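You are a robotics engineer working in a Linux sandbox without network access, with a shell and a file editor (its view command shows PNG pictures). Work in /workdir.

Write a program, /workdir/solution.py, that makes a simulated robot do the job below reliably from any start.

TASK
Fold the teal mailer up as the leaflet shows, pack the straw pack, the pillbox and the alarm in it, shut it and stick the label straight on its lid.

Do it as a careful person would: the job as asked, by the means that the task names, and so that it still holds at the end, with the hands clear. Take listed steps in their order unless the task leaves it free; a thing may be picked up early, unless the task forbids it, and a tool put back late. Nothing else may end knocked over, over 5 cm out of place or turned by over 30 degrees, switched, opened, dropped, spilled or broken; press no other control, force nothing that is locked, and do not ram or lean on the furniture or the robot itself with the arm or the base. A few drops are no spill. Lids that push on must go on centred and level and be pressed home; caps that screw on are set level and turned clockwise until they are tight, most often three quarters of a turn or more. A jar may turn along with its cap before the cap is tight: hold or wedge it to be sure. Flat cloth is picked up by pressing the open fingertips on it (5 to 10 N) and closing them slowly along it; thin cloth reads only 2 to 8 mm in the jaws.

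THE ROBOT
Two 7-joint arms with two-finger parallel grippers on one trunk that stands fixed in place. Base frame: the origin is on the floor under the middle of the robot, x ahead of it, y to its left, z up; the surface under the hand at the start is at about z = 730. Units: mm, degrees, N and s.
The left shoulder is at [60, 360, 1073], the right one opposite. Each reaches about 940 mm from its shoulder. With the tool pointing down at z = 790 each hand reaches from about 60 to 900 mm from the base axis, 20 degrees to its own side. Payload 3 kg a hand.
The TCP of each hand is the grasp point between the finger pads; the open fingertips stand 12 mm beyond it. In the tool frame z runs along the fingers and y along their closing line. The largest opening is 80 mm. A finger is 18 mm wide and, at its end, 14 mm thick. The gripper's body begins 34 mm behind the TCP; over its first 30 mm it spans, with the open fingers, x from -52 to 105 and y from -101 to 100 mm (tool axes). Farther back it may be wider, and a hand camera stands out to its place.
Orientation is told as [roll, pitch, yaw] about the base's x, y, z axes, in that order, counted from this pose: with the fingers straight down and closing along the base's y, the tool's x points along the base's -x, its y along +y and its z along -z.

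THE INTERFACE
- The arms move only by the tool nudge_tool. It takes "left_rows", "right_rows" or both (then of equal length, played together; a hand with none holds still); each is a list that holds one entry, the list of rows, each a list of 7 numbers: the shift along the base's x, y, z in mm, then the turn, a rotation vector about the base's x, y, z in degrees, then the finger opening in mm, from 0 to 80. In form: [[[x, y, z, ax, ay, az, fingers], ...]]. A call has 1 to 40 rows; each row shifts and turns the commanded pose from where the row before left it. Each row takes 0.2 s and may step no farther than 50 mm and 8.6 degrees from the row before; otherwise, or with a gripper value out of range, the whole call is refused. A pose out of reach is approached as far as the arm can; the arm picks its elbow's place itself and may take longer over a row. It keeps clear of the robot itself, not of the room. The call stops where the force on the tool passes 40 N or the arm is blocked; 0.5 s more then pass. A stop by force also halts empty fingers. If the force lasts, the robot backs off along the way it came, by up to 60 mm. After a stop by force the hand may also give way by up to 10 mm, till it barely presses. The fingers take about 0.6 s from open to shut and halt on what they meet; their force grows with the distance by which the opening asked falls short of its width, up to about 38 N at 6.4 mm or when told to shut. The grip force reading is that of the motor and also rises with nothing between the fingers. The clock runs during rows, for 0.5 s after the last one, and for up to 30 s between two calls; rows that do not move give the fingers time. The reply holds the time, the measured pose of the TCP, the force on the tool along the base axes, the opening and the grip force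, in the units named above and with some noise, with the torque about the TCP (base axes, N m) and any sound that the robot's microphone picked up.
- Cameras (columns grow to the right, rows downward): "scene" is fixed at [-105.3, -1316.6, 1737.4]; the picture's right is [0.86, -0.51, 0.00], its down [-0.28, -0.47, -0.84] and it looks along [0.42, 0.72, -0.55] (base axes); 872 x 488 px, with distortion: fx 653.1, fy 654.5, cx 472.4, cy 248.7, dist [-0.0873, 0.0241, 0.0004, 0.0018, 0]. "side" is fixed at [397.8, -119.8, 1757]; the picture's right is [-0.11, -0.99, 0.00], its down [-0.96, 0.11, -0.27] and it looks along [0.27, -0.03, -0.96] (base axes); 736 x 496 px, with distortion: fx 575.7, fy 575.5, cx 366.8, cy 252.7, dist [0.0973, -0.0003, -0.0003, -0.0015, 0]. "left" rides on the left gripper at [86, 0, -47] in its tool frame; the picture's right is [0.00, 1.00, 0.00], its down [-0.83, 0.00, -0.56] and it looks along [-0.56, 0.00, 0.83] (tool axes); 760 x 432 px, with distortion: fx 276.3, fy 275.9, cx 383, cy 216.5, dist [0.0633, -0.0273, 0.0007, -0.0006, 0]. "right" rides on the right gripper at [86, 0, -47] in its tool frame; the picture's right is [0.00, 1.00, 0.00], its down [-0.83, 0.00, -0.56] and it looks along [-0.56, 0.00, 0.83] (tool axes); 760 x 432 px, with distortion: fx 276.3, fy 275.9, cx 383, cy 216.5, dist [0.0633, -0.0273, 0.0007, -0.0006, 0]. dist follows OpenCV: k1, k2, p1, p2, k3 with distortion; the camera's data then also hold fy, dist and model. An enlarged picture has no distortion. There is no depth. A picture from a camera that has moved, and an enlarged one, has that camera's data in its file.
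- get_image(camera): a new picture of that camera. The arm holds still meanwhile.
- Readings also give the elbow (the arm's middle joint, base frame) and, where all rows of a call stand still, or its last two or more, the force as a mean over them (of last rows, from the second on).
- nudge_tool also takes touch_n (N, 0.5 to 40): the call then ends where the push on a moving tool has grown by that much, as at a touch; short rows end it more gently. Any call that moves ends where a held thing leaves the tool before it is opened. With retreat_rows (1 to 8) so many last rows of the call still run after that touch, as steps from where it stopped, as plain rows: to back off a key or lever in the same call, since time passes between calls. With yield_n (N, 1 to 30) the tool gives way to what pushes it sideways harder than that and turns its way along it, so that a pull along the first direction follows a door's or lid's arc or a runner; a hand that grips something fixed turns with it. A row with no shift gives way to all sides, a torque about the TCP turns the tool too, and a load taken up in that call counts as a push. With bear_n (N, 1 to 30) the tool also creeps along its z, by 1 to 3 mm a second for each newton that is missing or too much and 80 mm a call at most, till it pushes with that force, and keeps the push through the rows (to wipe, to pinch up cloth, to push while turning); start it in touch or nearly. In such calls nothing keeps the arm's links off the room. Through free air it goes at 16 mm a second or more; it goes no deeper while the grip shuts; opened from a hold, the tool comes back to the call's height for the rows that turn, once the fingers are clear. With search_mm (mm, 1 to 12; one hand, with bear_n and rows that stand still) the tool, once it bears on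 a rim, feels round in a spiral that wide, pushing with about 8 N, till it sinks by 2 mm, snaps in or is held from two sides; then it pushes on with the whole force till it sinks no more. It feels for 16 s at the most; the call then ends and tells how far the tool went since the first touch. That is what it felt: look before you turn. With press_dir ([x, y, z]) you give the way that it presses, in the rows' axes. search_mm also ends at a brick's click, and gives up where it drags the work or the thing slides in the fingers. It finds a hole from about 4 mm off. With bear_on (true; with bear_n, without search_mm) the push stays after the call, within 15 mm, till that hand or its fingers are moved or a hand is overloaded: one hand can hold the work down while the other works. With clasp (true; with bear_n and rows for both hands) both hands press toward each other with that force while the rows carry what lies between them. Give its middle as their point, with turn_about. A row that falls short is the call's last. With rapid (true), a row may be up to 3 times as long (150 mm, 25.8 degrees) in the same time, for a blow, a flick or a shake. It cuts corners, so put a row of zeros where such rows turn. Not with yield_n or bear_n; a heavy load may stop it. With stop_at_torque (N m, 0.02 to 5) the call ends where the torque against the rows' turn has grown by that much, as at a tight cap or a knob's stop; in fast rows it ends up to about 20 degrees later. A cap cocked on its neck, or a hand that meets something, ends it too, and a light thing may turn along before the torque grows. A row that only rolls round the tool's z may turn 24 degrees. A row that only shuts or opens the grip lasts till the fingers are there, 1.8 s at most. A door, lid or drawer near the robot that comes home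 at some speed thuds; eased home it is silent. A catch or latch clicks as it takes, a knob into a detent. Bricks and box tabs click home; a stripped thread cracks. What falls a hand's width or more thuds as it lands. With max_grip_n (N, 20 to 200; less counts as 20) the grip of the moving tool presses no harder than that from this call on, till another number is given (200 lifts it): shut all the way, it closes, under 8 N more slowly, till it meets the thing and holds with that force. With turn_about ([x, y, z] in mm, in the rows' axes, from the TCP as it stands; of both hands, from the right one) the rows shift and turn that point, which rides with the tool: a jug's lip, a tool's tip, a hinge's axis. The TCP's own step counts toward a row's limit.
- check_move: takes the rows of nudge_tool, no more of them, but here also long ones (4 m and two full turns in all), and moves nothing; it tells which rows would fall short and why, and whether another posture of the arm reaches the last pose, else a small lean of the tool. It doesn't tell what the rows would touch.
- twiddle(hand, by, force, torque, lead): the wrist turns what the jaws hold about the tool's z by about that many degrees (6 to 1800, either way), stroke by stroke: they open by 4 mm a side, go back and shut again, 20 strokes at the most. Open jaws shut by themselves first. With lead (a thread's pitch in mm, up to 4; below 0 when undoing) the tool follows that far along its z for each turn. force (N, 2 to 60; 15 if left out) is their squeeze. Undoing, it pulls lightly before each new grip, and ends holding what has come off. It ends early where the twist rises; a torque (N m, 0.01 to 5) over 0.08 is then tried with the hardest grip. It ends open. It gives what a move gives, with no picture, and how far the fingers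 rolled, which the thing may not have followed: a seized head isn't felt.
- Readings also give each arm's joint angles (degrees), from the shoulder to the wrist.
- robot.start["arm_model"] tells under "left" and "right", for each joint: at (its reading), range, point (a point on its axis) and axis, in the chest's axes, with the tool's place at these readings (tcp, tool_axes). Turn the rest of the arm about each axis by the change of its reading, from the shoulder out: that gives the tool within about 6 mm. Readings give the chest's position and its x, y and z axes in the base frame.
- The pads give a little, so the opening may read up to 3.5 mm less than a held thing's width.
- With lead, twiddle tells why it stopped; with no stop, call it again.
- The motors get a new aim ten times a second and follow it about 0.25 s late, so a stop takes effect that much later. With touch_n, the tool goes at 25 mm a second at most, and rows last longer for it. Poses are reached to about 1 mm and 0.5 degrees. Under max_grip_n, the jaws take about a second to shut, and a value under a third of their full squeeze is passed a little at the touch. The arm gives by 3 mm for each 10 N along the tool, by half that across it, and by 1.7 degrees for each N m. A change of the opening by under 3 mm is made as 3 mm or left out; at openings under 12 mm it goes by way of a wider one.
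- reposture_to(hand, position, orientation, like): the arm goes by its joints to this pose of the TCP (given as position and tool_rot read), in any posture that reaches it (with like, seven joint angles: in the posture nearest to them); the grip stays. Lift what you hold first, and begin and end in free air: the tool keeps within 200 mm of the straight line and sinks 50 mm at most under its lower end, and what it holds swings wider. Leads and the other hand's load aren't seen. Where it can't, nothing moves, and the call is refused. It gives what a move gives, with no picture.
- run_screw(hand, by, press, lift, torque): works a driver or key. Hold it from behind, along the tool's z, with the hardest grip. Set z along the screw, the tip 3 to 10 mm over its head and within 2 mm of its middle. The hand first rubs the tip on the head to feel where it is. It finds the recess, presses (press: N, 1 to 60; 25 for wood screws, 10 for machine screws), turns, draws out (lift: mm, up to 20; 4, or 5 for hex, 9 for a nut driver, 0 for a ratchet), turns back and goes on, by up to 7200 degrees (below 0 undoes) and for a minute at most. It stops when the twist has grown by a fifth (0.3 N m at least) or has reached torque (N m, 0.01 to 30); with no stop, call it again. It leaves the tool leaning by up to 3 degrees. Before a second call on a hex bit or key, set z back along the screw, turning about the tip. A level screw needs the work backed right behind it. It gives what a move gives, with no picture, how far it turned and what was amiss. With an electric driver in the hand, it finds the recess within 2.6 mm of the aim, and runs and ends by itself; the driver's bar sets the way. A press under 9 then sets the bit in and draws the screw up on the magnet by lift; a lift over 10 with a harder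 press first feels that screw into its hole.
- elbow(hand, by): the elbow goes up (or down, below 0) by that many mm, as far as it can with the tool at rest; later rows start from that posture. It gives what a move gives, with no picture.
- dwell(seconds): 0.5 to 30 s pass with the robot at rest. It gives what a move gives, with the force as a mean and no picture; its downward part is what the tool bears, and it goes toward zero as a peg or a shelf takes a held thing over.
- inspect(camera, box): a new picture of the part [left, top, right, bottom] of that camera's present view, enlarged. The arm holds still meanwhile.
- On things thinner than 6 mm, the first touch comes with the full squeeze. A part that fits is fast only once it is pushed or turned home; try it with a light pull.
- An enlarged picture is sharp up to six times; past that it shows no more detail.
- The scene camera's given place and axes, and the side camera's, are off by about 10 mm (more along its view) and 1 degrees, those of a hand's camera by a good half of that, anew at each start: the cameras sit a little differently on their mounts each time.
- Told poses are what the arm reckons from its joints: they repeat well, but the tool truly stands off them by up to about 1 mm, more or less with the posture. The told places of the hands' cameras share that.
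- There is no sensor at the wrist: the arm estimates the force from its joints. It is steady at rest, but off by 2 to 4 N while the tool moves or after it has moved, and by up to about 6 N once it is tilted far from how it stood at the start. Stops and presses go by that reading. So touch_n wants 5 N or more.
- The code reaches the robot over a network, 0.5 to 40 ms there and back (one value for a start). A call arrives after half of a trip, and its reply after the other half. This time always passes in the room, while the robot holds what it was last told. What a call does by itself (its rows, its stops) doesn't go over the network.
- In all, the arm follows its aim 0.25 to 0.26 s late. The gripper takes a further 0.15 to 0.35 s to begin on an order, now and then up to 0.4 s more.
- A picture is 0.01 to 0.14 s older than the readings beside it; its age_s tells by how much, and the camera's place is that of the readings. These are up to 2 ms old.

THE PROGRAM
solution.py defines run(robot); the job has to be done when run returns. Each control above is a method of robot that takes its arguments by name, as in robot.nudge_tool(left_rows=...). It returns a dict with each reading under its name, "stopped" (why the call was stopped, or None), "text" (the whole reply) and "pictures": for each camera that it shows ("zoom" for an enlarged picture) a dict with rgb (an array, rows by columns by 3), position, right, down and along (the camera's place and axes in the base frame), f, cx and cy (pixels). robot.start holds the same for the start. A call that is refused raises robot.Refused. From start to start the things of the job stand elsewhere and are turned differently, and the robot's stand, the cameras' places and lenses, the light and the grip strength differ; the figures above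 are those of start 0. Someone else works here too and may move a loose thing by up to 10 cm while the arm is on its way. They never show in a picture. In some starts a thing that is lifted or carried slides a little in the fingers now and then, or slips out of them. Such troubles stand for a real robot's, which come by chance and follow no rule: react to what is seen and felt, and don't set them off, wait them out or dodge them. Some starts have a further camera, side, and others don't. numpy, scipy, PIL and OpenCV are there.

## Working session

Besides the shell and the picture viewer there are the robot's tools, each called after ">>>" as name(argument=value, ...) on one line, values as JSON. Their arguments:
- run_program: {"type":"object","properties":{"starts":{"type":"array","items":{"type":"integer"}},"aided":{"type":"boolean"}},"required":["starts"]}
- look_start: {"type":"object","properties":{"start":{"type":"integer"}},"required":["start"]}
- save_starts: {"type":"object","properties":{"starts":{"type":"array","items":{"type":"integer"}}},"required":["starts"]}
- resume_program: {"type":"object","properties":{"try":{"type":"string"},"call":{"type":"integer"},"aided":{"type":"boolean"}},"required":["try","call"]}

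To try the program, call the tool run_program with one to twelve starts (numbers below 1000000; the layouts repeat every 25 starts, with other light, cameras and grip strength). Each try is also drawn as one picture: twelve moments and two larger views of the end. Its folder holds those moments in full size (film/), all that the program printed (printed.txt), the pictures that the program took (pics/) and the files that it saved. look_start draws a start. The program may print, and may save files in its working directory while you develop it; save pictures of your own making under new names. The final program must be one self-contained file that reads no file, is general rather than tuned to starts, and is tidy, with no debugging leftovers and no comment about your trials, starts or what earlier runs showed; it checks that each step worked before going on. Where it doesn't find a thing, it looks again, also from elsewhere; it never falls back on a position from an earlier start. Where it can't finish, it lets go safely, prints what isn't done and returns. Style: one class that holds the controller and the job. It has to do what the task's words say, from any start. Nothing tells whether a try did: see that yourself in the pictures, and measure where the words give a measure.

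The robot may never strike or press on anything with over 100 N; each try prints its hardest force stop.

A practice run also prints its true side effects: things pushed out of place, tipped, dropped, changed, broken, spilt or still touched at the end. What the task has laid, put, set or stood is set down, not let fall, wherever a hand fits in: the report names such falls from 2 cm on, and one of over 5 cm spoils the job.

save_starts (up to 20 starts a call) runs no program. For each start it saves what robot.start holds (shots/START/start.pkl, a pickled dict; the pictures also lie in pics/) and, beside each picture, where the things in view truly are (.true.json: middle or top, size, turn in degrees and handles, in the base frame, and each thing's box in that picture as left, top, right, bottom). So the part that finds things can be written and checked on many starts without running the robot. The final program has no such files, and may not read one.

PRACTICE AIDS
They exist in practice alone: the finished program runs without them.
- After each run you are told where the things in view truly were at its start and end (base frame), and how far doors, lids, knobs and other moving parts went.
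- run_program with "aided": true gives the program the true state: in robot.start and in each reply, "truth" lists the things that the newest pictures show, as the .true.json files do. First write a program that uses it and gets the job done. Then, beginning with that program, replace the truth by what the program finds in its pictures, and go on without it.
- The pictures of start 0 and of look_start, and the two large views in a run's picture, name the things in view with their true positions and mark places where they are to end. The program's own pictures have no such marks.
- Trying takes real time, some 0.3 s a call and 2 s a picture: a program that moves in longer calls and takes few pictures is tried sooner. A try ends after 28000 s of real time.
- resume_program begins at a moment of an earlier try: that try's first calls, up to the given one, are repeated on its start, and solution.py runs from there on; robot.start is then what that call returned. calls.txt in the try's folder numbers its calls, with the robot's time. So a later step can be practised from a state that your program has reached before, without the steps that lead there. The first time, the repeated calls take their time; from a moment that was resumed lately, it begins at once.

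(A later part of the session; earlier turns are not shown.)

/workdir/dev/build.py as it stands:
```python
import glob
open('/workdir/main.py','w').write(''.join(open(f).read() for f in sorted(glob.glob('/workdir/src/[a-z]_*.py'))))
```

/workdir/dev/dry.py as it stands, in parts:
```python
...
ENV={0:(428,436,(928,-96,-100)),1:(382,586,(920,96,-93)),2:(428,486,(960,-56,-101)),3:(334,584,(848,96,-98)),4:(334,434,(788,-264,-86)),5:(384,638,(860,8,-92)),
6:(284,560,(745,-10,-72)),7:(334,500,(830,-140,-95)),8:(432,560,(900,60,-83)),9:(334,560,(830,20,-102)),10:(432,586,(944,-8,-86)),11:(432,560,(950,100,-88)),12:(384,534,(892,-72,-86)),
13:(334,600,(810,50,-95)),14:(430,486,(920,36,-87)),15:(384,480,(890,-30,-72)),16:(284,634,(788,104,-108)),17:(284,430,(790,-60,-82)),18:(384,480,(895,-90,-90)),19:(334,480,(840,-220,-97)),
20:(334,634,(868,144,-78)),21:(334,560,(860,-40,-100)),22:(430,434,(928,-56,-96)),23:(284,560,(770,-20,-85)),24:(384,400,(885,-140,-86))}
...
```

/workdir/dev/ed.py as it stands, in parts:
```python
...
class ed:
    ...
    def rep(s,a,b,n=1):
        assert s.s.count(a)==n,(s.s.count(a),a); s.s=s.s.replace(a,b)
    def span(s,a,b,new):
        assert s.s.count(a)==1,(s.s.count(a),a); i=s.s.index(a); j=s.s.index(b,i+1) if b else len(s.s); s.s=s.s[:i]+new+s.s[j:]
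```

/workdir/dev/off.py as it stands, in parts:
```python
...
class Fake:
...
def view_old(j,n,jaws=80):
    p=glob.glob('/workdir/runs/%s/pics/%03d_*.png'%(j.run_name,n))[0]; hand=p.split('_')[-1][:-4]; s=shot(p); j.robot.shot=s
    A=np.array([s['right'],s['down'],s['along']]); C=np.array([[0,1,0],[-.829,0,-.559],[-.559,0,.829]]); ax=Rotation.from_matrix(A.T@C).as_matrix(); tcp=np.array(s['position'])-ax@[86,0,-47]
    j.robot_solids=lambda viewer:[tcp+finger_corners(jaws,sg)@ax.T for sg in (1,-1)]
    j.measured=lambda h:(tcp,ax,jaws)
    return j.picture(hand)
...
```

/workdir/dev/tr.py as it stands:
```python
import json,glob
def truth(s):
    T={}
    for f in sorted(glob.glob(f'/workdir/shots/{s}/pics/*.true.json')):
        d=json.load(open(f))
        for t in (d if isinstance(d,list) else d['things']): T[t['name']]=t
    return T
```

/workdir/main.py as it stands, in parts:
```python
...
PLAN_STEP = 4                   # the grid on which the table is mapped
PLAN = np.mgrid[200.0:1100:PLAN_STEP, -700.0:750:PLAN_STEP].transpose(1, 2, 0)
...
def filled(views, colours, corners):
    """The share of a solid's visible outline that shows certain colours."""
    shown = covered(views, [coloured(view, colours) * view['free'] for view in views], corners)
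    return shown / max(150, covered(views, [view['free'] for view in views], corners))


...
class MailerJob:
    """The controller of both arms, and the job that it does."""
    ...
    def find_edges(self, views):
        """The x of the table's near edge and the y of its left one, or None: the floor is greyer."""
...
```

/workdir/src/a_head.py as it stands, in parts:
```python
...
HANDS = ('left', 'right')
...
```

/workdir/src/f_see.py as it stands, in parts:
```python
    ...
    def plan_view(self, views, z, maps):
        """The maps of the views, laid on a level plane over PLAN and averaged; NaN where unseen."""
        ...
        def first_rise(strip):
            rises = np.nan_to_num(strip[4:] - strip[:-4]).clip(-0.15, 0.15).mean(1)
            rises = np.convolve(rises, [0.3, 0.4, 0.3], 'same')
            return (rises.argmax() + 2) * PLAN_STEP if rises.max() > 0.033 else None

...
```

```bash
cd /workdir; cat src/e_move.py; cat src/g_plan.py
```

```text
class MailerJob:
    """The controller of both arms, and the job that it does."""

    def __init__(self, robot):
        self.robot = robot
        self.reading = robot.start
        self.arms = {hand: arm_model(robot.start, hand) for hand in HANDS}
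        self.aim = {hand: self.measured(hand) for hand in HANDS}
        self.holder = None              # the hand that holds the mailer in place
        self.carrier = None             # the hand that carries an item or the label
        self.pinching = {}              # the hands that have card in their fingers, and where they took it
        self.clicked = self.interrupted = False
        self.felt = {}                  # the height that each hand reads when it touches the table
        self.mounts = {hand: np.zeros(6) for hand in HANDS}
        self.gains = {}
        self.views = []                 # the newest views of the mailer
        self.place = None               # the mailer's x, y and yaw
        self.fold = {name: 0.0 for name in PANELS if name != 'floor'}
        self.bent = set()               # the creases that are no longer known to be flat
        self.edge = self.left_edge = self.leaflet = None
        self.things = {}                # the places of the label and of the items still to be packed
        self.fixtures = None            # points on the leaflet and the feeder
        self.wall_place = self.tray_place = self.lid_place = None
        self.stack = CARD               # the height of what is packed

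    # ------------------------------------------------------------------------ moving

    def measured(self, hand):
        axes = Rotation.from_euler('xyz', self.reading[f'{hand}_tool_rot'], degrees=True).as_matrix()
        jaws = float(np.clip(self.reading[f'{hand}_gripper_width'], 0, 80))
        return np.array(self.reading[f'{hand}_position'], float), axes @ TOOL_DOWN, jaws

    def joints(self, hand):
        return np.array(self.reading[f'{hand}_joint angles'], float)

    def settle(self, *hands):
        """Counts the next moves from where the hands are measured to be."""
        for hand in hands:
            self.aim[hand] = gripping(self.measured(hand), self.aim[hand][2])

    def play(self, steps, **options):
        """Sends one call; gives the reason if it was stopped or fell short."""
        rows = {hand: [] for hand in steps[0]}
        for step in steps:
            for hand, (tcp, axes, jaws) in step.items():
                start, start_axes, _ = self.aim[hand]
                rows[hand].append([float(value) for value in (*tcp - start, *turn_between(start_axes, axes), jaws)])
            self.aim.update(step)
        self.reading = self.robot.nudge_tool(**{f'{hand}_rows': [rows[hand]] for hand in rows}, **options)
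        self.clicked |= 'click' in self.reading['text']
        reason = self.reading['stopped'] or next((key for key in self.reading if 'out of reach' in key), None)
        if reason:
            self.settle(*rows)
        return reason

    def move(self, paths, speed=40, spin=8, **options):
        """Takes one or both hands along their paths; raises if something is in the way."""
        steps, resumed = divided(self.aim, paths, speed, spin), 0
        while steps:
            sent, steps = steps[:40], steps[40:]
            reason = self.play(sent, **options)
            if not reason:
                continue
            offsets = [max(np.linalg.norm(tcp - self.aim[hand][0])
                           + 2 * np.linalg.norm(turn_between(axes, self.aim[hand][1]))
                           for hand, (tcp, axes, _) in step.items()) for step in sent]
            reached = int(np.argmin(offsets))
            if 'out of reach' in reason and offsets[-1] < 12:
                continue
            if resumed == 3 or not any(words in reason for words in ('near the other arm', 'left the tool')):
                raise RuntimeError(reason)
            resumed += 1
            steps = sent[min(reached + 1, len(sent) - 1):] + steps
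            steps = divided(self.aim, {hand: [step[hand] for step in steps] for hand in paths}, speed + 1, 8.5)

    def feel(self, hand, poses, speed=4, spin=8, **options):
        """A short move that may well end early, at a touch; tells whether it did."""
        return bool(self.play(divided(self.aim, {hand: poses}, speed, spin), **options))

    def work(self, side, poses, speed=30, spin=8, **options):
        """Takes the hand of one side through poses in the mailer's frame."""
        self.move({SIDES[side]: posed(self.place, poses, side)}, speed, spin, **options)

    def strokes(self, side, path, *names):
        for name in names:
            self.work(side, *path[name])

    def shift(self, hand, height, speed=25):
        self.move({hand: [lifted(self.aim[hand], height)]}, speed)

    def set_jaws(self, hand, jaws):
        self.move({hand: [gripping(self.aim[hand], jaws)] * 4})

    def wait(self, seconds):
        self.reading = self.robot.dwell(seconds=seconds)

    def bear(self, hand, force, rows=6, keep=False):
        """Presses straight down with a force, and keeps that up afterward if asked to."""
        for _ in range(3):
            stopped = self.play([{hand: self.aim[hand]}] * rows, bear_n=force, bear_on=keep,
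                                press_dir=[0.0, 0.0, -1.0])
            self.settle(hand)
            if not stopped:
                self.aim[hand] = lifted(self.aim[hand], -GIVE * force)
                return

    def press(self, side, touch, force, keep=False):
        """Comes down to the pose in which the hand touches something, and presses on that."""
        self.work(side, [lifted(touch, 14)], 25)
        self.settle(SIDES[side])
        self.work(side, [lifted(touch, 4)], 4)
        self.feel(SIDES[side], posed(self.place, [lifted(touch, -2.2)], side), 1.3)
        self.bear(SIDES[side], force, keep=keep)

    def touch_table(self, *hands):
        """Sets fingertips lightly on the table, and counts their heights from it as it is felt."""
        for _ in range(2):
            if not self.play(divided(self.aim, {hand: [tip_at(self.aim[hand], -2.6)] for hand in hands}, 1, 8)):
                break
        for hand in hands:
            felt = self.measured(hand)[0][2] - TABLE - TIP
            if felt > 1.7:
                raise RuntimeError('the fingertips came down on something')
            self.felt[hand] = felt if felt > -1.3 else 0.3          # nothing is felt beyond the table's edge
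            self.aim[hand] = lifted(self.aim[hand], -self.felt[hand])

    def trim_heights(self):
        """Makes up for most of what the hands are measured to stand over or under their aims."""
        for hand in HANDS:
            error = self.measured(hand)[0][2] - self.felt[hand] - self.aim[hand][0][2]
            self.aim[hand] = lifted(self.aim[hand], 0.6 * error)

    def posture_costs(self, hand, postures, path):
        """Follows a path from each of some postures: what that costs, and the arm's balls on the way."""
        arm = self.arms[hand]
        passed = follow(arm, postures, path)
        balls = arm_balls(arm, passed)
        points = np.vstack([self.fixtures[::3], mailer_points(self.place, self.fold, ('lid', 'tuck flap'))])
        forearm = balls[:, :, FOREARM]
        apart = cdist(forearm.reshape(-1, 3), points).min(1).reshape(forearm.shape[:3])
        clear = (np.minimum(apart, forearm[..., 2] - TABLE) - BALL_RADII[FOREARM]).min((0, 2))
        elbows = (balls[:, :, 0] - arm['points'][0]) * [1, -arm['sign'], 1]
        costs = (8 * shortfall(joint_room(arm, passed).min(0), 12) + 4 * shortfall(clear, 30)
                 + 3 * shortfall(passed[..., 5].min(0), 8) + 0.1 * np.abs(passed[..., 4]).max(0)
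                 + 0.5 * shortfall(elbows[..., 1].min(0), -130) + 0.1 * shortfall(elbows[..., 2].min(0), 150)
                 + 0.05 * np.abs(passed[-1, :, 2]))
        return costs, balls

    def reposture(self, hand, goal, posture):
        turned = Rotation.from_matrix(goal[1] @ TOOL_DOWN).as_euler('xyz', degrees=True)
        self.reading = self.robot.reposture_to(hand=hand, position=goal[0].tolist(),
                                               orientation=turned.tolist(), like=posture.tolist())
        self.settle(hand)

    def swing_elbow(self, hand, chain, now, best):
        goal = self.aim[hand]
        for number in np.linspace(now, best, (abs(best - now) + 5) // 6 + 1)[1:]:
            self.reposture(hand, goal, chain[round(number)])

    def unwind(self, hand):
        """Stands the upper arm upright and turns it half round if the shoulder has wound itself up."""
        chain, now = elbow_swings(self.arms[hand], self.joints(hand))
        upright = np.abs(chain[:, 1]).argmin()
        swivel, tilt, twist, *rest = chain[upright]
        if abs(twist) > 100:
            self.swing_elbow(hand, chain, now, upright)
            half = 180 * np.sign(twist)
            self.reposture(hand, self.aim[hand], np.r_[swivel + half, -tilt, twist - half, rest])

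    def arrange(self, paths):
        """Swings the elbows to where both arms can follow their paths, clear of each other."""
        if not self.carrier:
            self.move({hand: [(np.maximum(tcp, [ELBOW_ROOM, -np.inf, 0]), axes, jaws)]
                       for hand, (tcp, axes, jaws) in self.aim.items()})
            for hand in HANDS:
                self.unwind(hand)
        steps = divided(self.aim, paths, 60, 20)
        swings = [elbow_swings(self.arms[hand], self.joints(hand)) for hand in HANDS]
        costs, balls = [], []
        for hand, (chain, now) in zip(HANDS, swings):
            cost, passed = self.posture_costs(hand, chain, [step[hand] for step in steps])
            costs.append(cost + 4 * (np.arange(len(chain)) != now))
            balls.append(passed)
        gaps = np.min([arm_gap(left[:, None], right) for left, right in zip(*balls)], 0)
        total = crowding(gaps) + costs[0][:, None] + costs[1]
        for hand, (chain, now), best in zip(HANDS, swings, np.unravel_index(total.argmin(), total.shape)):
            self.swing_elbow(hand, chain, now, best)

    def jump(self, hand, path):
        """Goes by the joints to a path's first pose, in the posture that suits the path best."""
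        arm, other = self.arms[hand], HANDS[hand == 'left']
        postures = postures_for(arm, *path[0][:2], self.joints(hand), 200)
        if not len(postures):
            raise RuntimeError(f'the {hand} arm has no posture for that')
        costs, balls = self.posture_costs(hand, postures, path)
        costs += crowding(arm_gap(balls, arm_balls(self.arms[other], self.joints(other))).min(0))
        costs += 0.1 * np.abs(postures - self.joints(hand))[:, :5].sum(1)
        self.reposture(hand, path[0], postures[costs.argmin()])

    def over(self, start):
        """The pose straight above one, in which the hand is clear of all of the mailer."""
        return overhead(start, max(60, mailer_points(self.place, self.fold)[:, 2].max() - TABLE + 32))

    def way_out(self, hand, start):
        """The poses by which a hand rises clear of the mailer, drawing off toward its own side."""
        return [lifted(start, 45), moved(self.over(lifted(start, 45)), (0, -50 * self.arms[hand]['sign'], 0))]

    def begin(self, side, path, grasps):
        """From rest: brings the other hand over its grasp on the mailer, both arms well arranged."""
        worker, self.holder = SIDES[side], SIDES[-side]
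        rest, poses = self.rests(rest=ASIDE)[worker], posed(self.place, poses_of(path), side)
        poses = [self.over(poses[0]), *poses, self.over(poses[-1]), rest]
        grasps = posed(self.place, grasps, -side)
        way_in = self.way_out(self.holder, lifted(grasps[0], 15))[::-1]
        self.arrange({worker: [rest] * (len(grasps) + 2) + poses + [rest] * 2,
                      self.holder: way_in + grasps + grasps[-1:] * len(poses) + way_in[::-1]})
        self.move({worker: [rest] * 2, self.holder: way_in}, 35)

    def begin_holding(self, side, path, hold):
        """Holds the mailer down with the other hand, and brings this one to the start of its path."""
        touch, force = HOLDS[hold]
        self.begin(side, path, [touch])
        self.press(-side, touch, force, keep=True)
        self.approach(side, path)

    def begin_clamping(self, side, path, *grasps):
        """The same with the front wall in the other hand, which may go on to further poses later."""
        self.begin(side, path, [gripping(grasps[0], 44), *grasps])
        self.work(-side, [gripping(grasps[0], 44)], 15)
        self.pinch(self.holder)
        self.approach(side, path)

    def approach(self, side, path):
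        poses, speed, spin = path['approach']
        self.move({SIDES[side]: [self.over(*posed(self.place, poses[:1], side))]}, 35)
        self.work(side, poses, speed, spin)

    def travel(self, hand, goal, speed=30):
        """Goes to a pose, no higher over the table than the mailer and the fixtures require."""
        around = np.vstack([self.fixtures, mailer_points(self.place, self.fold)])
        for height in (45, 90, 135, 190, TRAVEL + 20):
            path = [overhead(self.aim[hand], height), overhead(goal, height)]
            passed = [step[hand] for step in divided({hand: path[0]}, {hand: path}, 20, 8)]
            ends = box_gap(LOADED_BOXES, [self.aim[hand], goal], around)
            if box_gap(LOADED_BOXES, passed, around) > min(18, ends - 2):
                break
        self.move({hand: path + [goal]}, speed)

    def prepare(self, hand, goal):
        """Gets an arm ready to travel to a pose: by its elbow, or by all joints if the wrist is far round."""
        path = [overhead(goal), goal]
        if max(abs(heading(hand, axes)) for _, axes, _ in (self.aim[hand], goal)) > 125:
            self.move({hand: [overhead(self.aim[hand])]}, 25)
            self.jump(hand, path)
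        elif not self.carrier:
            self.arrange({other: path if other == hand else [self.aim[other]] * 2 for other in HANDS})

    def rests(self, aside=0, place=None, rest=REST):
        """Where the hands wait and look from: either side of the mailer, or moved aside from there."""
        x, y, _ = self.place if place is None else place
        station = (np.clip(x, 440, 650) + aside, y, -90)
        return {hand: posed(station, [lifted(rest, abs(aside))], side)[0] for side, hand in SIDES.items()}

    def pinch(self, hand):
        self.set_jaws(hand, 0)
        self.pinching[hand] = self.aim[hand]

    def unpinch(self, hand):
        """Lets go of the card; the hand that holds the mailer sets that down first."""
        if hand in self.pinching:
            taken = self.pinching.pop(hand)
            if hand == self.holder:
                self.feel(hand, [taken], 6, 3)
            self.set_jaws(hand, min(80, self.measured(hand)[2] + 33))
            self.move({hand: [withdrawn(self.aim[hand], 45)]}, 15)

    def rise(self):
        """Takes both hands up clear of the mailer, the one that holds that last."""
        for hand in sorted(HANDS, key=lambda hand: hand == self.holder):
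            self.unpinch(hand)
            if hand == self.holder:
                self.move({hand: self.way_out(hand, self.aim[hand])}, 30)
            elif self.over(self.aim[hand])[0][2] > self.aim[hand][0][2] + 20:
                self.move({hand: [self.over(self.aim[hand])]}, 30)
            if self.holder not in (None, hand):
                self.move({hand: [self.rests(rest=ASIDE)[hand]]})
        self.holder = None

    def rest(self, aside=0):
        """Brings the hands to where they wait; draws them apart if they are in each other's way."""
        for _ in range(4):
            with suppress(RuntimeError):
                self.rise()
                self.move({hand: [gripping(rest, 0 if hand == self.carrier else 80)]
                           for hand, rest in self.rests(aside).items()})
                self.settle(*HANDS)
                return
            for hand in sorted(HANDS, key=lambda hand: hand == self.holder):
                self.feel(hand, [moved(self.aim[hand], (0, -45 * self.arms[hand]['sign'], 40))], 12)
        raise RuntimeError('the hands cannot be drawn back')

    # ------------------------------------------------------------------------ planning

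    def item_points(self, name):
        return block_points(self.things[name], THINGS[name][0])

    def in_way(self, sweep):
        return [name for name in self.loose_items() if sweep_gap(sweep, self.item_points(name)) < 12]

    def sweep_cost(self, sweep):
        """High for coming near the leaflet or the feeder; low for items, which can be moved."""
        return 3 * max(0, 40 - sweep_gap(sweep, self.fixtures)) + 6 * len(self.in_way(sweep))

    def reach_cost(self, place, stage):
        return 3 * max(0, *(overreach(self.arms[hand], posed(place, stage[side], side)) + 10
                            for side, hand in SIDES.items()))

    def lid_sweep(self, place):
        return working(place, LID_STAGE) + sliding(TRAY_BOXES[1:], place, place)

    def tray_sweep(self, place):
        return working(place, TRAY_STAGE) + sliding(TRAY_BOXES, place, place)

    def wall_sweep(self, place):
        return (working(place, WALL_STAGE) + sliding(BLANK_BOXES, place, place)
                + sliding(TRAY_BOXES, place, self.tray_place))

    def whole_sweep(self, route):
        return (sliding(BLANK_BOXES, *route) + self.wall_sweep(self.wall_place)
                + self.tray_sweep(self.tray_place) + self.lid_sweep(self.lid_place))

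    def overhang(self, place):
        """How far the front wall juts out over the table's edge where it is hooked."""
        return self.edge - placed(place, (-49, -111))[0]

    def choose_places(self):
        """Where to raise the front and back walls, where to finish the tray, and where the rest."""
        def lid_cost(place):
            return (self.reach_cost(place, LID_STAGE) + self.sweep_cost(self.lid_sweep(place))
                    + 0.08 * abs(place[0] - 530) + 0.06 * abs(place[1]))

        def tray_cost(place):
            return (self.reach_cost(place, TRAY_STAGE) + self.sweep_cost(self.tray_sweep(place))
                    + 0.3 * shortfall(place[0], 540) + 0.06 * abs(place[1]) + 8 * any(place != self.lid_place))

        def wall_cost(place):
            return (self.reach_cost(place, WALL_STAGE) + self.sweep_cost(self.wall_sweep(place))
                    + 0.4 * (place[2] + 90) + 0.3 * abs(self.overhang(place) - 40)
                    + 0.03 * abs(place[1] - self.place[1]) + 0.03 * abs(place[1]))

        places = [np.array([max(460, self.edge + 75) + x, y, -90])
                  for x in range(0, 101, 20) for y in range(-140, 161, 20)]
        self.lid_place = min(places, key=lid_cost)
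        self.tray_place = min(places, key=tray_cost)
        places = [np.array([self.edge + x, y, yaw]) for x in range(40, 111, 10)
                  for y in range(-180, 161, 20) for yaw in range(-90, -49, 10)]
        self.wall_place = min((place for place in places if 30 <= self.overhang(place) <= 75
                               and blank_supported(place, self.edge)), key=wall_cost)

    def blank_route(self):
        """The places by which the blank gets to the table's edge: straight, or turning on the way."""
        def cost(route):
            legs = [offset_to(*leg) for leg in zip(route, route[1:])]
            passed = [place for leg in zip(route, route[1:]) for place in between(*leg)][3:]
            return (self.sweep_cost(sliding(BLANK_BOXES, *route)) + 8 * len(legs)
                    + sum(0.03 * np.hypot(x, y) for x, y, _ in legs)
                    + 20 * sum(not blank_supported(place, self.edge) for place in passed))

        start, goal = self.place, self.wall_place
        swing = offset_to(start, goal)[2]
        routes = [[start, goal]] + [[start, np.array([self.edge + x, y, start[2] + part * swing]), goal]
                                    for x in range(70, 231, 40) for y in range(-160, 161, 40) for part in (0, 0.5, 1)]
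        routes.sort(key=cost)
        return next((route for route in routes[:60] if all(map(self.can_push, route, route[1:]))), routes[0])

    def can_push(self, start, goal):
        way = between(start, goal)
        while len(way) > 1:
            count, _ = self.cage_plan(way)
            if count < min(4, len(way)):
                return False
            way = way[count - 1:]
        return True

    def cage_plan(self, way):
        """How many places of a way the hands can take the blank through; their corners and cameras."""
        def reach(hand, corner, camera):
            count, worst = 0, 0
            for place in way:
                step = posed(place, [caging(corner, camera, out=5)])
                turned, gap = abs(heading(hand, step[0][1])), box_gap(HAND_BOXES, step, self.fixtures)
                if (turned > 110 or gap < 10 or overreach(self.arms[hand], step) > 8
                        or (step[0][0][1] - place[1]) * self.arms[hand]['sign'] > -42):
                    break
                count, worst = count + 1, max(worst, turned + 4 * shortfall(gap, 30))
            return count, -worst, camera

        plans = []
        for corner in np.array([(1, 1), (1, -1), (-1, 1), (-1, -1)]):
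            corners = dict(zip(HANDS, (corner, -corner)))
            best = {hand: max(reach(hand, corners[hand], camera) for camera in (0, 90, 180, 270)) for hand in HANDS}
            long_lever = corner.prod() * (way[-1][2] - way[0][2]) < 0
            plans.append((min(best[hand][0] for hand in HANDS), long_lever,
                          {hand: (corners[hand], best[hand][2]) for hand in HANDS}))
        count, _, cage = max(plans, key=lambda plan: plan[:2])
        return count, cage

    def grip_cost(self, name, place, grip, around):
        """How badly the left hand gets at an item that lies at a place."""
        goal = posed(place, [grip])[0]
        poses = [goal, lifted(goal, 40), lifted(goal, 120)]
        turned = abs(heading('left', goal[1]))
        return (6 * max(0, overreach(self.arms['left'], poses) + 2) + 0.05 * turned + max(0, turned - 125)
                + 4 * max(0, 6 - box_gap(HAND_BOXES, poses, around)))

    def surroundings(self, name):
        return np.vstack([self.fixtures, mailer_points(self.place, self.fold)]
                         + [self.item_points(other) for other in self.loose_items() if other != name])

    def best_grip(self, name):
        around, place = self.surroundings(name), self.things[name]

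        def cost(way):
            swing = turn_between(self.aim['left'][1], posed(place, [way[0]])[0][1])
            return way[2] + self.grip_cost(name, place, way[0], around) + 0.03 * np.linalg.norm(swing)

        return min(grips_for(name), key=cost)

    def parking_place(self, name, grip, sweep):
        """A place for an item that is out of the way, and where it can be gripped for packing."""
        size, around = THINGS[name][0], self.surroundings(name)

        def cost(place):
            points = block_points(place, size)
            crowd = box_gap(np.array([block_corners(size)[[0, 6]]]), [(*frame(place), 0)], around)
            return (3 * max(0, 35 - sweep_gap(sweep, points)) + 2 * max(0, 45 - crowd)
                    + 3 * max(0, self.edge + 30 - points[:, 0].min(), points[:, 1].max() + 30 - self.left_edge)
                    + self.grip_cost(name, place, grip, around) + 0.2 * max(0, place[0] - 700)
                    + 0.02 * np.hypot(*offset_to(self.things[name], place)[:2]))

        places = [np.array([x, y, yaw]) for x in np.arange(self.edge + 50, 800, 30)
                  for y in np.arange(self.left_edge - 50, 100, -25) for yaw in (0, 90, 180, 270)]
        return min((place for place in places if abs(heading('left', frame(place)[1] @ grip[1])) < 100), key=cost)
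```

```bash
cd /workdir/dev; export OMP_NUM_THREADS=1 OPENBLAS_NUM_THREADS=1
cat > t_e3.py <<'E'
import sys,glob,warnings; from off import *
from dry import ENV
warnings.simplefilter('ignore')
def old_views(run):
    j=MailerJob.__new__(MailerJob); j.robot=Fake(); j.gains={}; j.mounts={h:np.zeros(6) for h in HANDS}; j.leaflet=None; j.run_name=run
    ps=sorted(p for p in glob.glob('/workdir/runs/%s/pics/*.png'%run) if not p.split('/')[-1].startswith('000') and p.endswith(('left.png','right.png')))[:4]
    return j,[view_old(j,int(p.split('/')[-1][:3]),0) for p in ps]
import matplotlib
E
python - <<'E'
import importlib
print(importlib.util.find_spec('matplotlib') if hasattr(importlib,'util') else None)
E
ls /workdir/runs | tr '\n' ' ' | tail -c 900; grep -n "^PLAN\|^def sample" -A3 ../src/a_head.py | head -30
```

```text
None
start6 028_start6 029_start6 030_start6 031_start6 032_start6 033_start6 034_start6 035_start6 036_start6 037_start6 038_start6 039_start6 040_start6 041_start6 042_start6 043_start6 044_start6 045_start6 046_start6 047_start6 048_start6 049_start6 050_start6 051_start6 052_start6 053_start6 054_start6 055_start6 056_start6 057_start6 058_start6 059_start6 060_start6 061_start100 061_start101 061_start102 061_start103 061_start104 061_start105 061_start110 061_start112 061_start114 061_start116 061_start120 061_start122 062_start125 062_start126 062_start127 062_start128 063_start1 063_start5 063_start7 063_start8 064_start1 065_start1 065_start5 065_start7 065_start8 066_start7 067_start1 067_start5 067_start7 067_start8 068_start7 069_start1 069_start12 069_start7 069_start8 070_start1 070_start12 070_start16 070_start7 071_start7 072_start7 073_start7 074_start7 075_start1 076_start1 48:PLAN_STEP = 4                   # the grid on which the table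 is mapped
49:PLAN = np.mgrid[200.0:1100:PLAN_STEP, -700.0:750:PLAN_STEP].transpose(1, 2, 0)
50-
51-
52-# ---------------------------------------------------------------------------- geometry
--
253:def sample(image, pixels):
254-    pixels = np.asarray(pixels, np.float32)
255-    return cv2.remap(image, pixels[..., 0], pixels[..., 1], cv2.INTER_LINEAR,
256-                     borderMode=cv2.BORDER_CONSTANT)
```

```bash
cd /workdir/dev; export OMP_NUM_THREADS=1 OPENBLAS_NUM_THREADS=1
python - <<'E'
from ed import ed
with ed('f_see') as f:
    f.span('''        def first_rise(strip):''','''        xs, ys = PLAN[:, 0, 0], PLAN[0, :, 1]
''','''        def first_rise(strip):
            levels = np.ma.median(np.ma.masked_invalid(strip), 1).filled(np.nan)
            levels[np.isfinite(strip).sum(1) < 15] = np.nan
            rises = np.nan_to_num(np.convolve(levels, [1, 1, 1, 1, 0, -1, -1, -1, -1], 'same') / 4)
            return rises.argmax() * PLAN_STEP if rises.max() > 0.045 else None

        warmths = [np.log((view['rgb'][..., 0] + 5) / (view['rgb'][..., 2] + 5)) for view in views]
        bare = [{**view, 'free': view['free'] * cv2.erode(np.uint8(warmth > 0.05), np.ones((5, 5)))}
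                for view, warmth in zip(views, warmths)]
        warmth = self.plan_view(bare, TABLE, warmths)
        xs, ys = PLAN[:, 0, 0], PLAN[0, :, 1]
''')
E
sed -n '/def find_edges/,/def find_leaflet/p' ../src/f_see.py; cat ed.py
```

```text
    def find_edges(self, views):
        """The x of the table's near edge and the y of its left one, or None: the floor is greyer."""
        def first_rise(strip):
            levels = np.ma.median(np.ma.masked_invalid(strip), 1).filled(np.nan)
            levels[np.isfinite(strip).sum(1) < 15] = np.nan
            rises = np.nan_to_num(np.convolve(levels, [1, 1, 1, 1, 0, -1, -1, -1, -1], 'same') / 4)
            return rises.argmax() * PLAN_STEP if rises.max() > 0.045 else None

        warmths = [np.log((view['rgb'][..., 0] + 5) / (view['rgb'][..., 2] + 5)) for view in views]
        bare = [{**view, 'free': view['free'] * cv2.erode(np.uint8(warmth > 0.05), np.ones((5, 5)))}
                for view, warmth in zip(views, warmths)]
        warmth = self.plan_view(bare, TABLE, warmths)
        xs, ys = PLAN[:, 0, 0], PLAN[0, :, 1]
        xs, ys = PLAN[:, 0, 0], PLAN[0, :, 1]
        front = first_rise(warmth[xs < 560][:, np.abs(ys) < 400])
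        if front is None:
            return None, None
        left = first_rise(warmth[np.abs(xs - xs[0] - front - 190) < 170][:, ys > 300].T[::-1])
        return xs[0] + front, left and ys[-1] - left

    def find_leaflet(self, views):
"""edit helper: with ed('e_move') as f: f.rep(a,b); f.span(start,end,new)"""
class ed:
    def __init__(s,n): s.p=f'/workdir/src/{n}.py' if '/' not in n else n; s.s=open(s.p).read()
    def __enter__(s): return s
    def __exit__(s,t,*a):
        if t is None: open(s.p,'w').write(s.s)
    def rep(s,a,b,n=1):
        assert s.s.count(a)==n,(s.s.count(a),a); s.s=s.s.replace(a,b)
    def span(s,a,b,new):
        assert s.s.count(a)==1,(s.s.count(a),a); i=s.s.index(a); j=s.s.index(b,i+1) if b else len(s.s); s.s=s.s[:i]+new+s.s[j:]
```

```bash
cd /workdir/dev; export OMP_NUM_THREADS=1 OPENBLAS_NUM_THREADS=1
python - <<'E'
from ed import ed
with ed('f_see') as f:
    f.rep('''        xs, ys = PLAN[:, 0, 0], PLAN[0, :, 1]
        xs, ys = PLAN[:, 0, 0], PLAN[0, :, 1]
''','''        xs, ys = PLAN[:, 0, 0], PLAN[0, :, 1]
''')
E
python build.py
cat > t_e3.py <<'E'
import sys,glob,warnings; from off import *
from dry import ENV
warnings.simplefilter('ignore')
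def old_views(run):
    j=MailerJob.__new__(MailerJob); j.robot=Fake(); j.gains={}; j.mounts={h:np.zeros(6) for h in HANDS}; j.leaflet=None; j.run_name=run
    ps=sorted(p for p in glob.glob('/workdir/runs/%s/pics/*.png'%run) if not p.split('/')[-1].startswith('000') and p.endswith(('left.png','right.png')))[:4]
    return j,[view_old(j,int(p.split('/')[-1][:3]),0) for p in ps]
oc=np.convolve
def conv(a,b,m):
    r=oc(a,b,m)
    if len(b)==9:
        q=np.nan_to_num(r/4); k=q.argmax(); far=np.abs(np.arange(len(q))-k)>7; print('  [%.3f next %.3f]'%(q[k],q[far].max()),end='')
    return r
np.convolve=conv
for run in sys.argv[1:]:
    n=int(run.split('start')[1])%25; j,views=old_views(run)
    print(run,ENV[n][:2],end=''); print(' now',j.find_edges(views))
E
python t_e3.py $(cd ../runs; ls -d 062* 063* 065* 067* 069* 070*)
```

```text
062_start125 (428, 436)  [0.200 next 0.127]  [0.289 next 0.245] now (np.float64(200.0), np.float64(680.0))
062_start126 (382, 586)  [0.203 next 0.108]  [0.486 next 0.105] now (np.float64(200.0), np.float64(744.0))
062_start127 (428, 486)  [0.205 next 0.132]  [0.268 next 0.254] now (np.float64(200.0), np.float64(704.0))
062_start128 (334, 584)  [0.202 next 0.104]  [0.415 next 0.115] now (np.float64(200.0), np.int64(0))
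063_start1 (382, 586)  [0.196 next 0.109]  [0.537 next 0.109] now (np.float64(200.0), np.int64(0))
063_start5 (384, 638)  [0.205 next 0.111]  [0.547 next 0.091] now (np.float64(200.0), np.int64(0))
063_start7 (334, 500)  [0.208 next 0.110]  [0.441 next 0.143] now (np.float64(200.0), np.int64(0))
063_start8 (432, 560)  [0.207 next 0.124]  [0.255 next 0.231] now (np.float64(200.0), np.int64(0))
065_start1 (382, 586)  [0.198 next 0.111]  [0.543 next 0.109] now (np.float64(200.0), np.int64(0))
065_start5 (384, 638)  [0.205 next 0.113]  [0.546 next 0.077] now (np.float64(200.0), np.int64(0))
065_start7 (334, 500)  [0.204 next 0.116]  [0.498 next 0.147] now (np.float64(200.0), np.int64(0))
065_start8 (432, 560)  [0.206 next 0.122]  [0.255 next 0.254] now (np.float64(200.0), np.int64(0))
067_start1 (382, 586)  [0.198 next 0.110]  [0.540 next 0.107] now (np.float64(200.0), np.int64(0))
067_start5 (384, 638)  [0.204 next 0.114]  [0.550 next 0.087] now (np.float64(200.0), np.int64(0))
067_start7 (334, 500)  [0.203 next 0.116]  [0.507 next 0.131] now (np.float64(200.0), np.int64(0))
067_start8 (432, 560)  [0.208 next 0.126]  [0.254 next 0.240] now (np.float64(200.0), np.int64(0))
069_start1 (382, 586)  [0.198 next 0.111]  [0.543 next 0.109] now (np.float64(200.0), np.int64(0))
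069_start12 (384, 534)  [0.195 next 0.123]  [0.272 next 0.264] now (np.float64(200.0), np.int64(0))
069_start7 (334, 500)  [0.202 next 0.114]  [0.497 next 0.132] now (np.float64(200.0), np.int64(0))
069_start8 (432, 560)  [0.206 next 0.126]  [0.253 next 0.247] now (np.float64(200.0), np.int64(0))
070_start1 (382, 586)  [0.202 next 0.111]  [0.543 next 0.107] now (np.float64(200.0), np.int64(0))
070_start12 (384, 534)  [0.196 next 0.121]  [0.270 next 0.110] now (np.float64(200.0), np.float64(720.0))
070_start16 (284, 634)  [0.205 next 0.095]  [0.396 next 0.119] now (np.float64(200.0), np.int64(0))
070_start7 (334, 500)  [0.204 next 0.115]  [0.508 next 0.126] now (np.float64(200.0), np.int64(0))
```

```bash
cd /workdir/dev; export OMP_NUM_THREADS=1 OPENBLAS_NUM_THREADS=1
python - <<'E'
from ed import ed
with ed('f_see') as f:
    f.rep("""-1, -1, -1, -1], 'same') / 4)
            return rises.argmax() * PLAN_STEP""","""-1, -1, -1, -1], 'valid') / 4)
            return (rises.argmax() + 4) * PLAN_STEP""")
E
python build.py
python t_e3.py $(cd ../runs; ls -d 062* 063* 065* 069* 070*) | sed 's/np.float64//g'
```

```text
062_start125 (428, 436)  [0.127 next 0.013]  [0.141 next 0.118] now ((420.0), (680.0))
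062_start126 (382, 586)  [0.108 next 0.008]  [0.114 next 0.073] now ((384.0), (580.0))
062_start127 (428, 486)  [0.132 next 0.012]  [0.153 next 0.103] now ((424.0), (704.0))
062_start128 (334, 584)  [0.104 next 0.012]  [0.124 next 0.114] now ((332.0), (732.0))
063_start1 (382, 586)  [0.109 next 0.009]  [0.113 next 0.018] now ((376.0), (584.0))
063_start5 (384, 638)  [0.111 next 0.007]  [0.119 next 0.005] now ((384.0), (628.0))
063_start7 (334, 500)  [0.110 next 0.007]  [0.148 next 0.128] now ((332.0), (720.0))
063_start8 (432, 560)  [0.124 next 0.011]  [0.166 next 0.111] now ((416.0), (716.0))
065_start1 (382, 586)  [0.111 next 0.009]  [0.114 next 0.017] now ((376.0), (584.0))
065_start5 (384, 638)  [0.113 next 0.007]  [0.119 next 0.005] now ((384.0), (628.0))
065_start7 (334, 500)  [0.116 next 0.009]  [0.127 next 0.111] now ((332.0), (524.0))
065_start8 (432, 560)  [0.122 next 0.009]  [0.209 next 0.112] now ((416.0), (716.0))
069_start1 (382, 586)  [0.111 next 0.009]  [0.112 next 0.009] now ((376.0), (584.0))
069_start12 (384, 534)  [0.123 next 0.007]  [0.163 next 0.115] now ((384.0), (716.0))
069_start7 (334, 500)  [0.114 next 0.007]  [0.130 next 0.102] now ((332.0), (524.0))
069_start8 (432, 560)  [0.126 next 0.009]  [0.193 next 0.111] now ((416.0), (716.0))
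070_start1 (382, 586)  [0.111 next 0.011]  [0.113 next 0.033] now ((376.0), (584.0))
070_start12 (384, 534)  [0.121 next 0.007]  [0.151 next 0.116] now ((380.0), (716.0))
070_start16 (284, 634)  [0.095 next 0.008]  [0.114 next 0.005] now ((284.0), (636.0))
070_start7 (334, 500)  [0.115 next 0.009]  [0.124 next 0.092] now ((332.0), (524.0))
```

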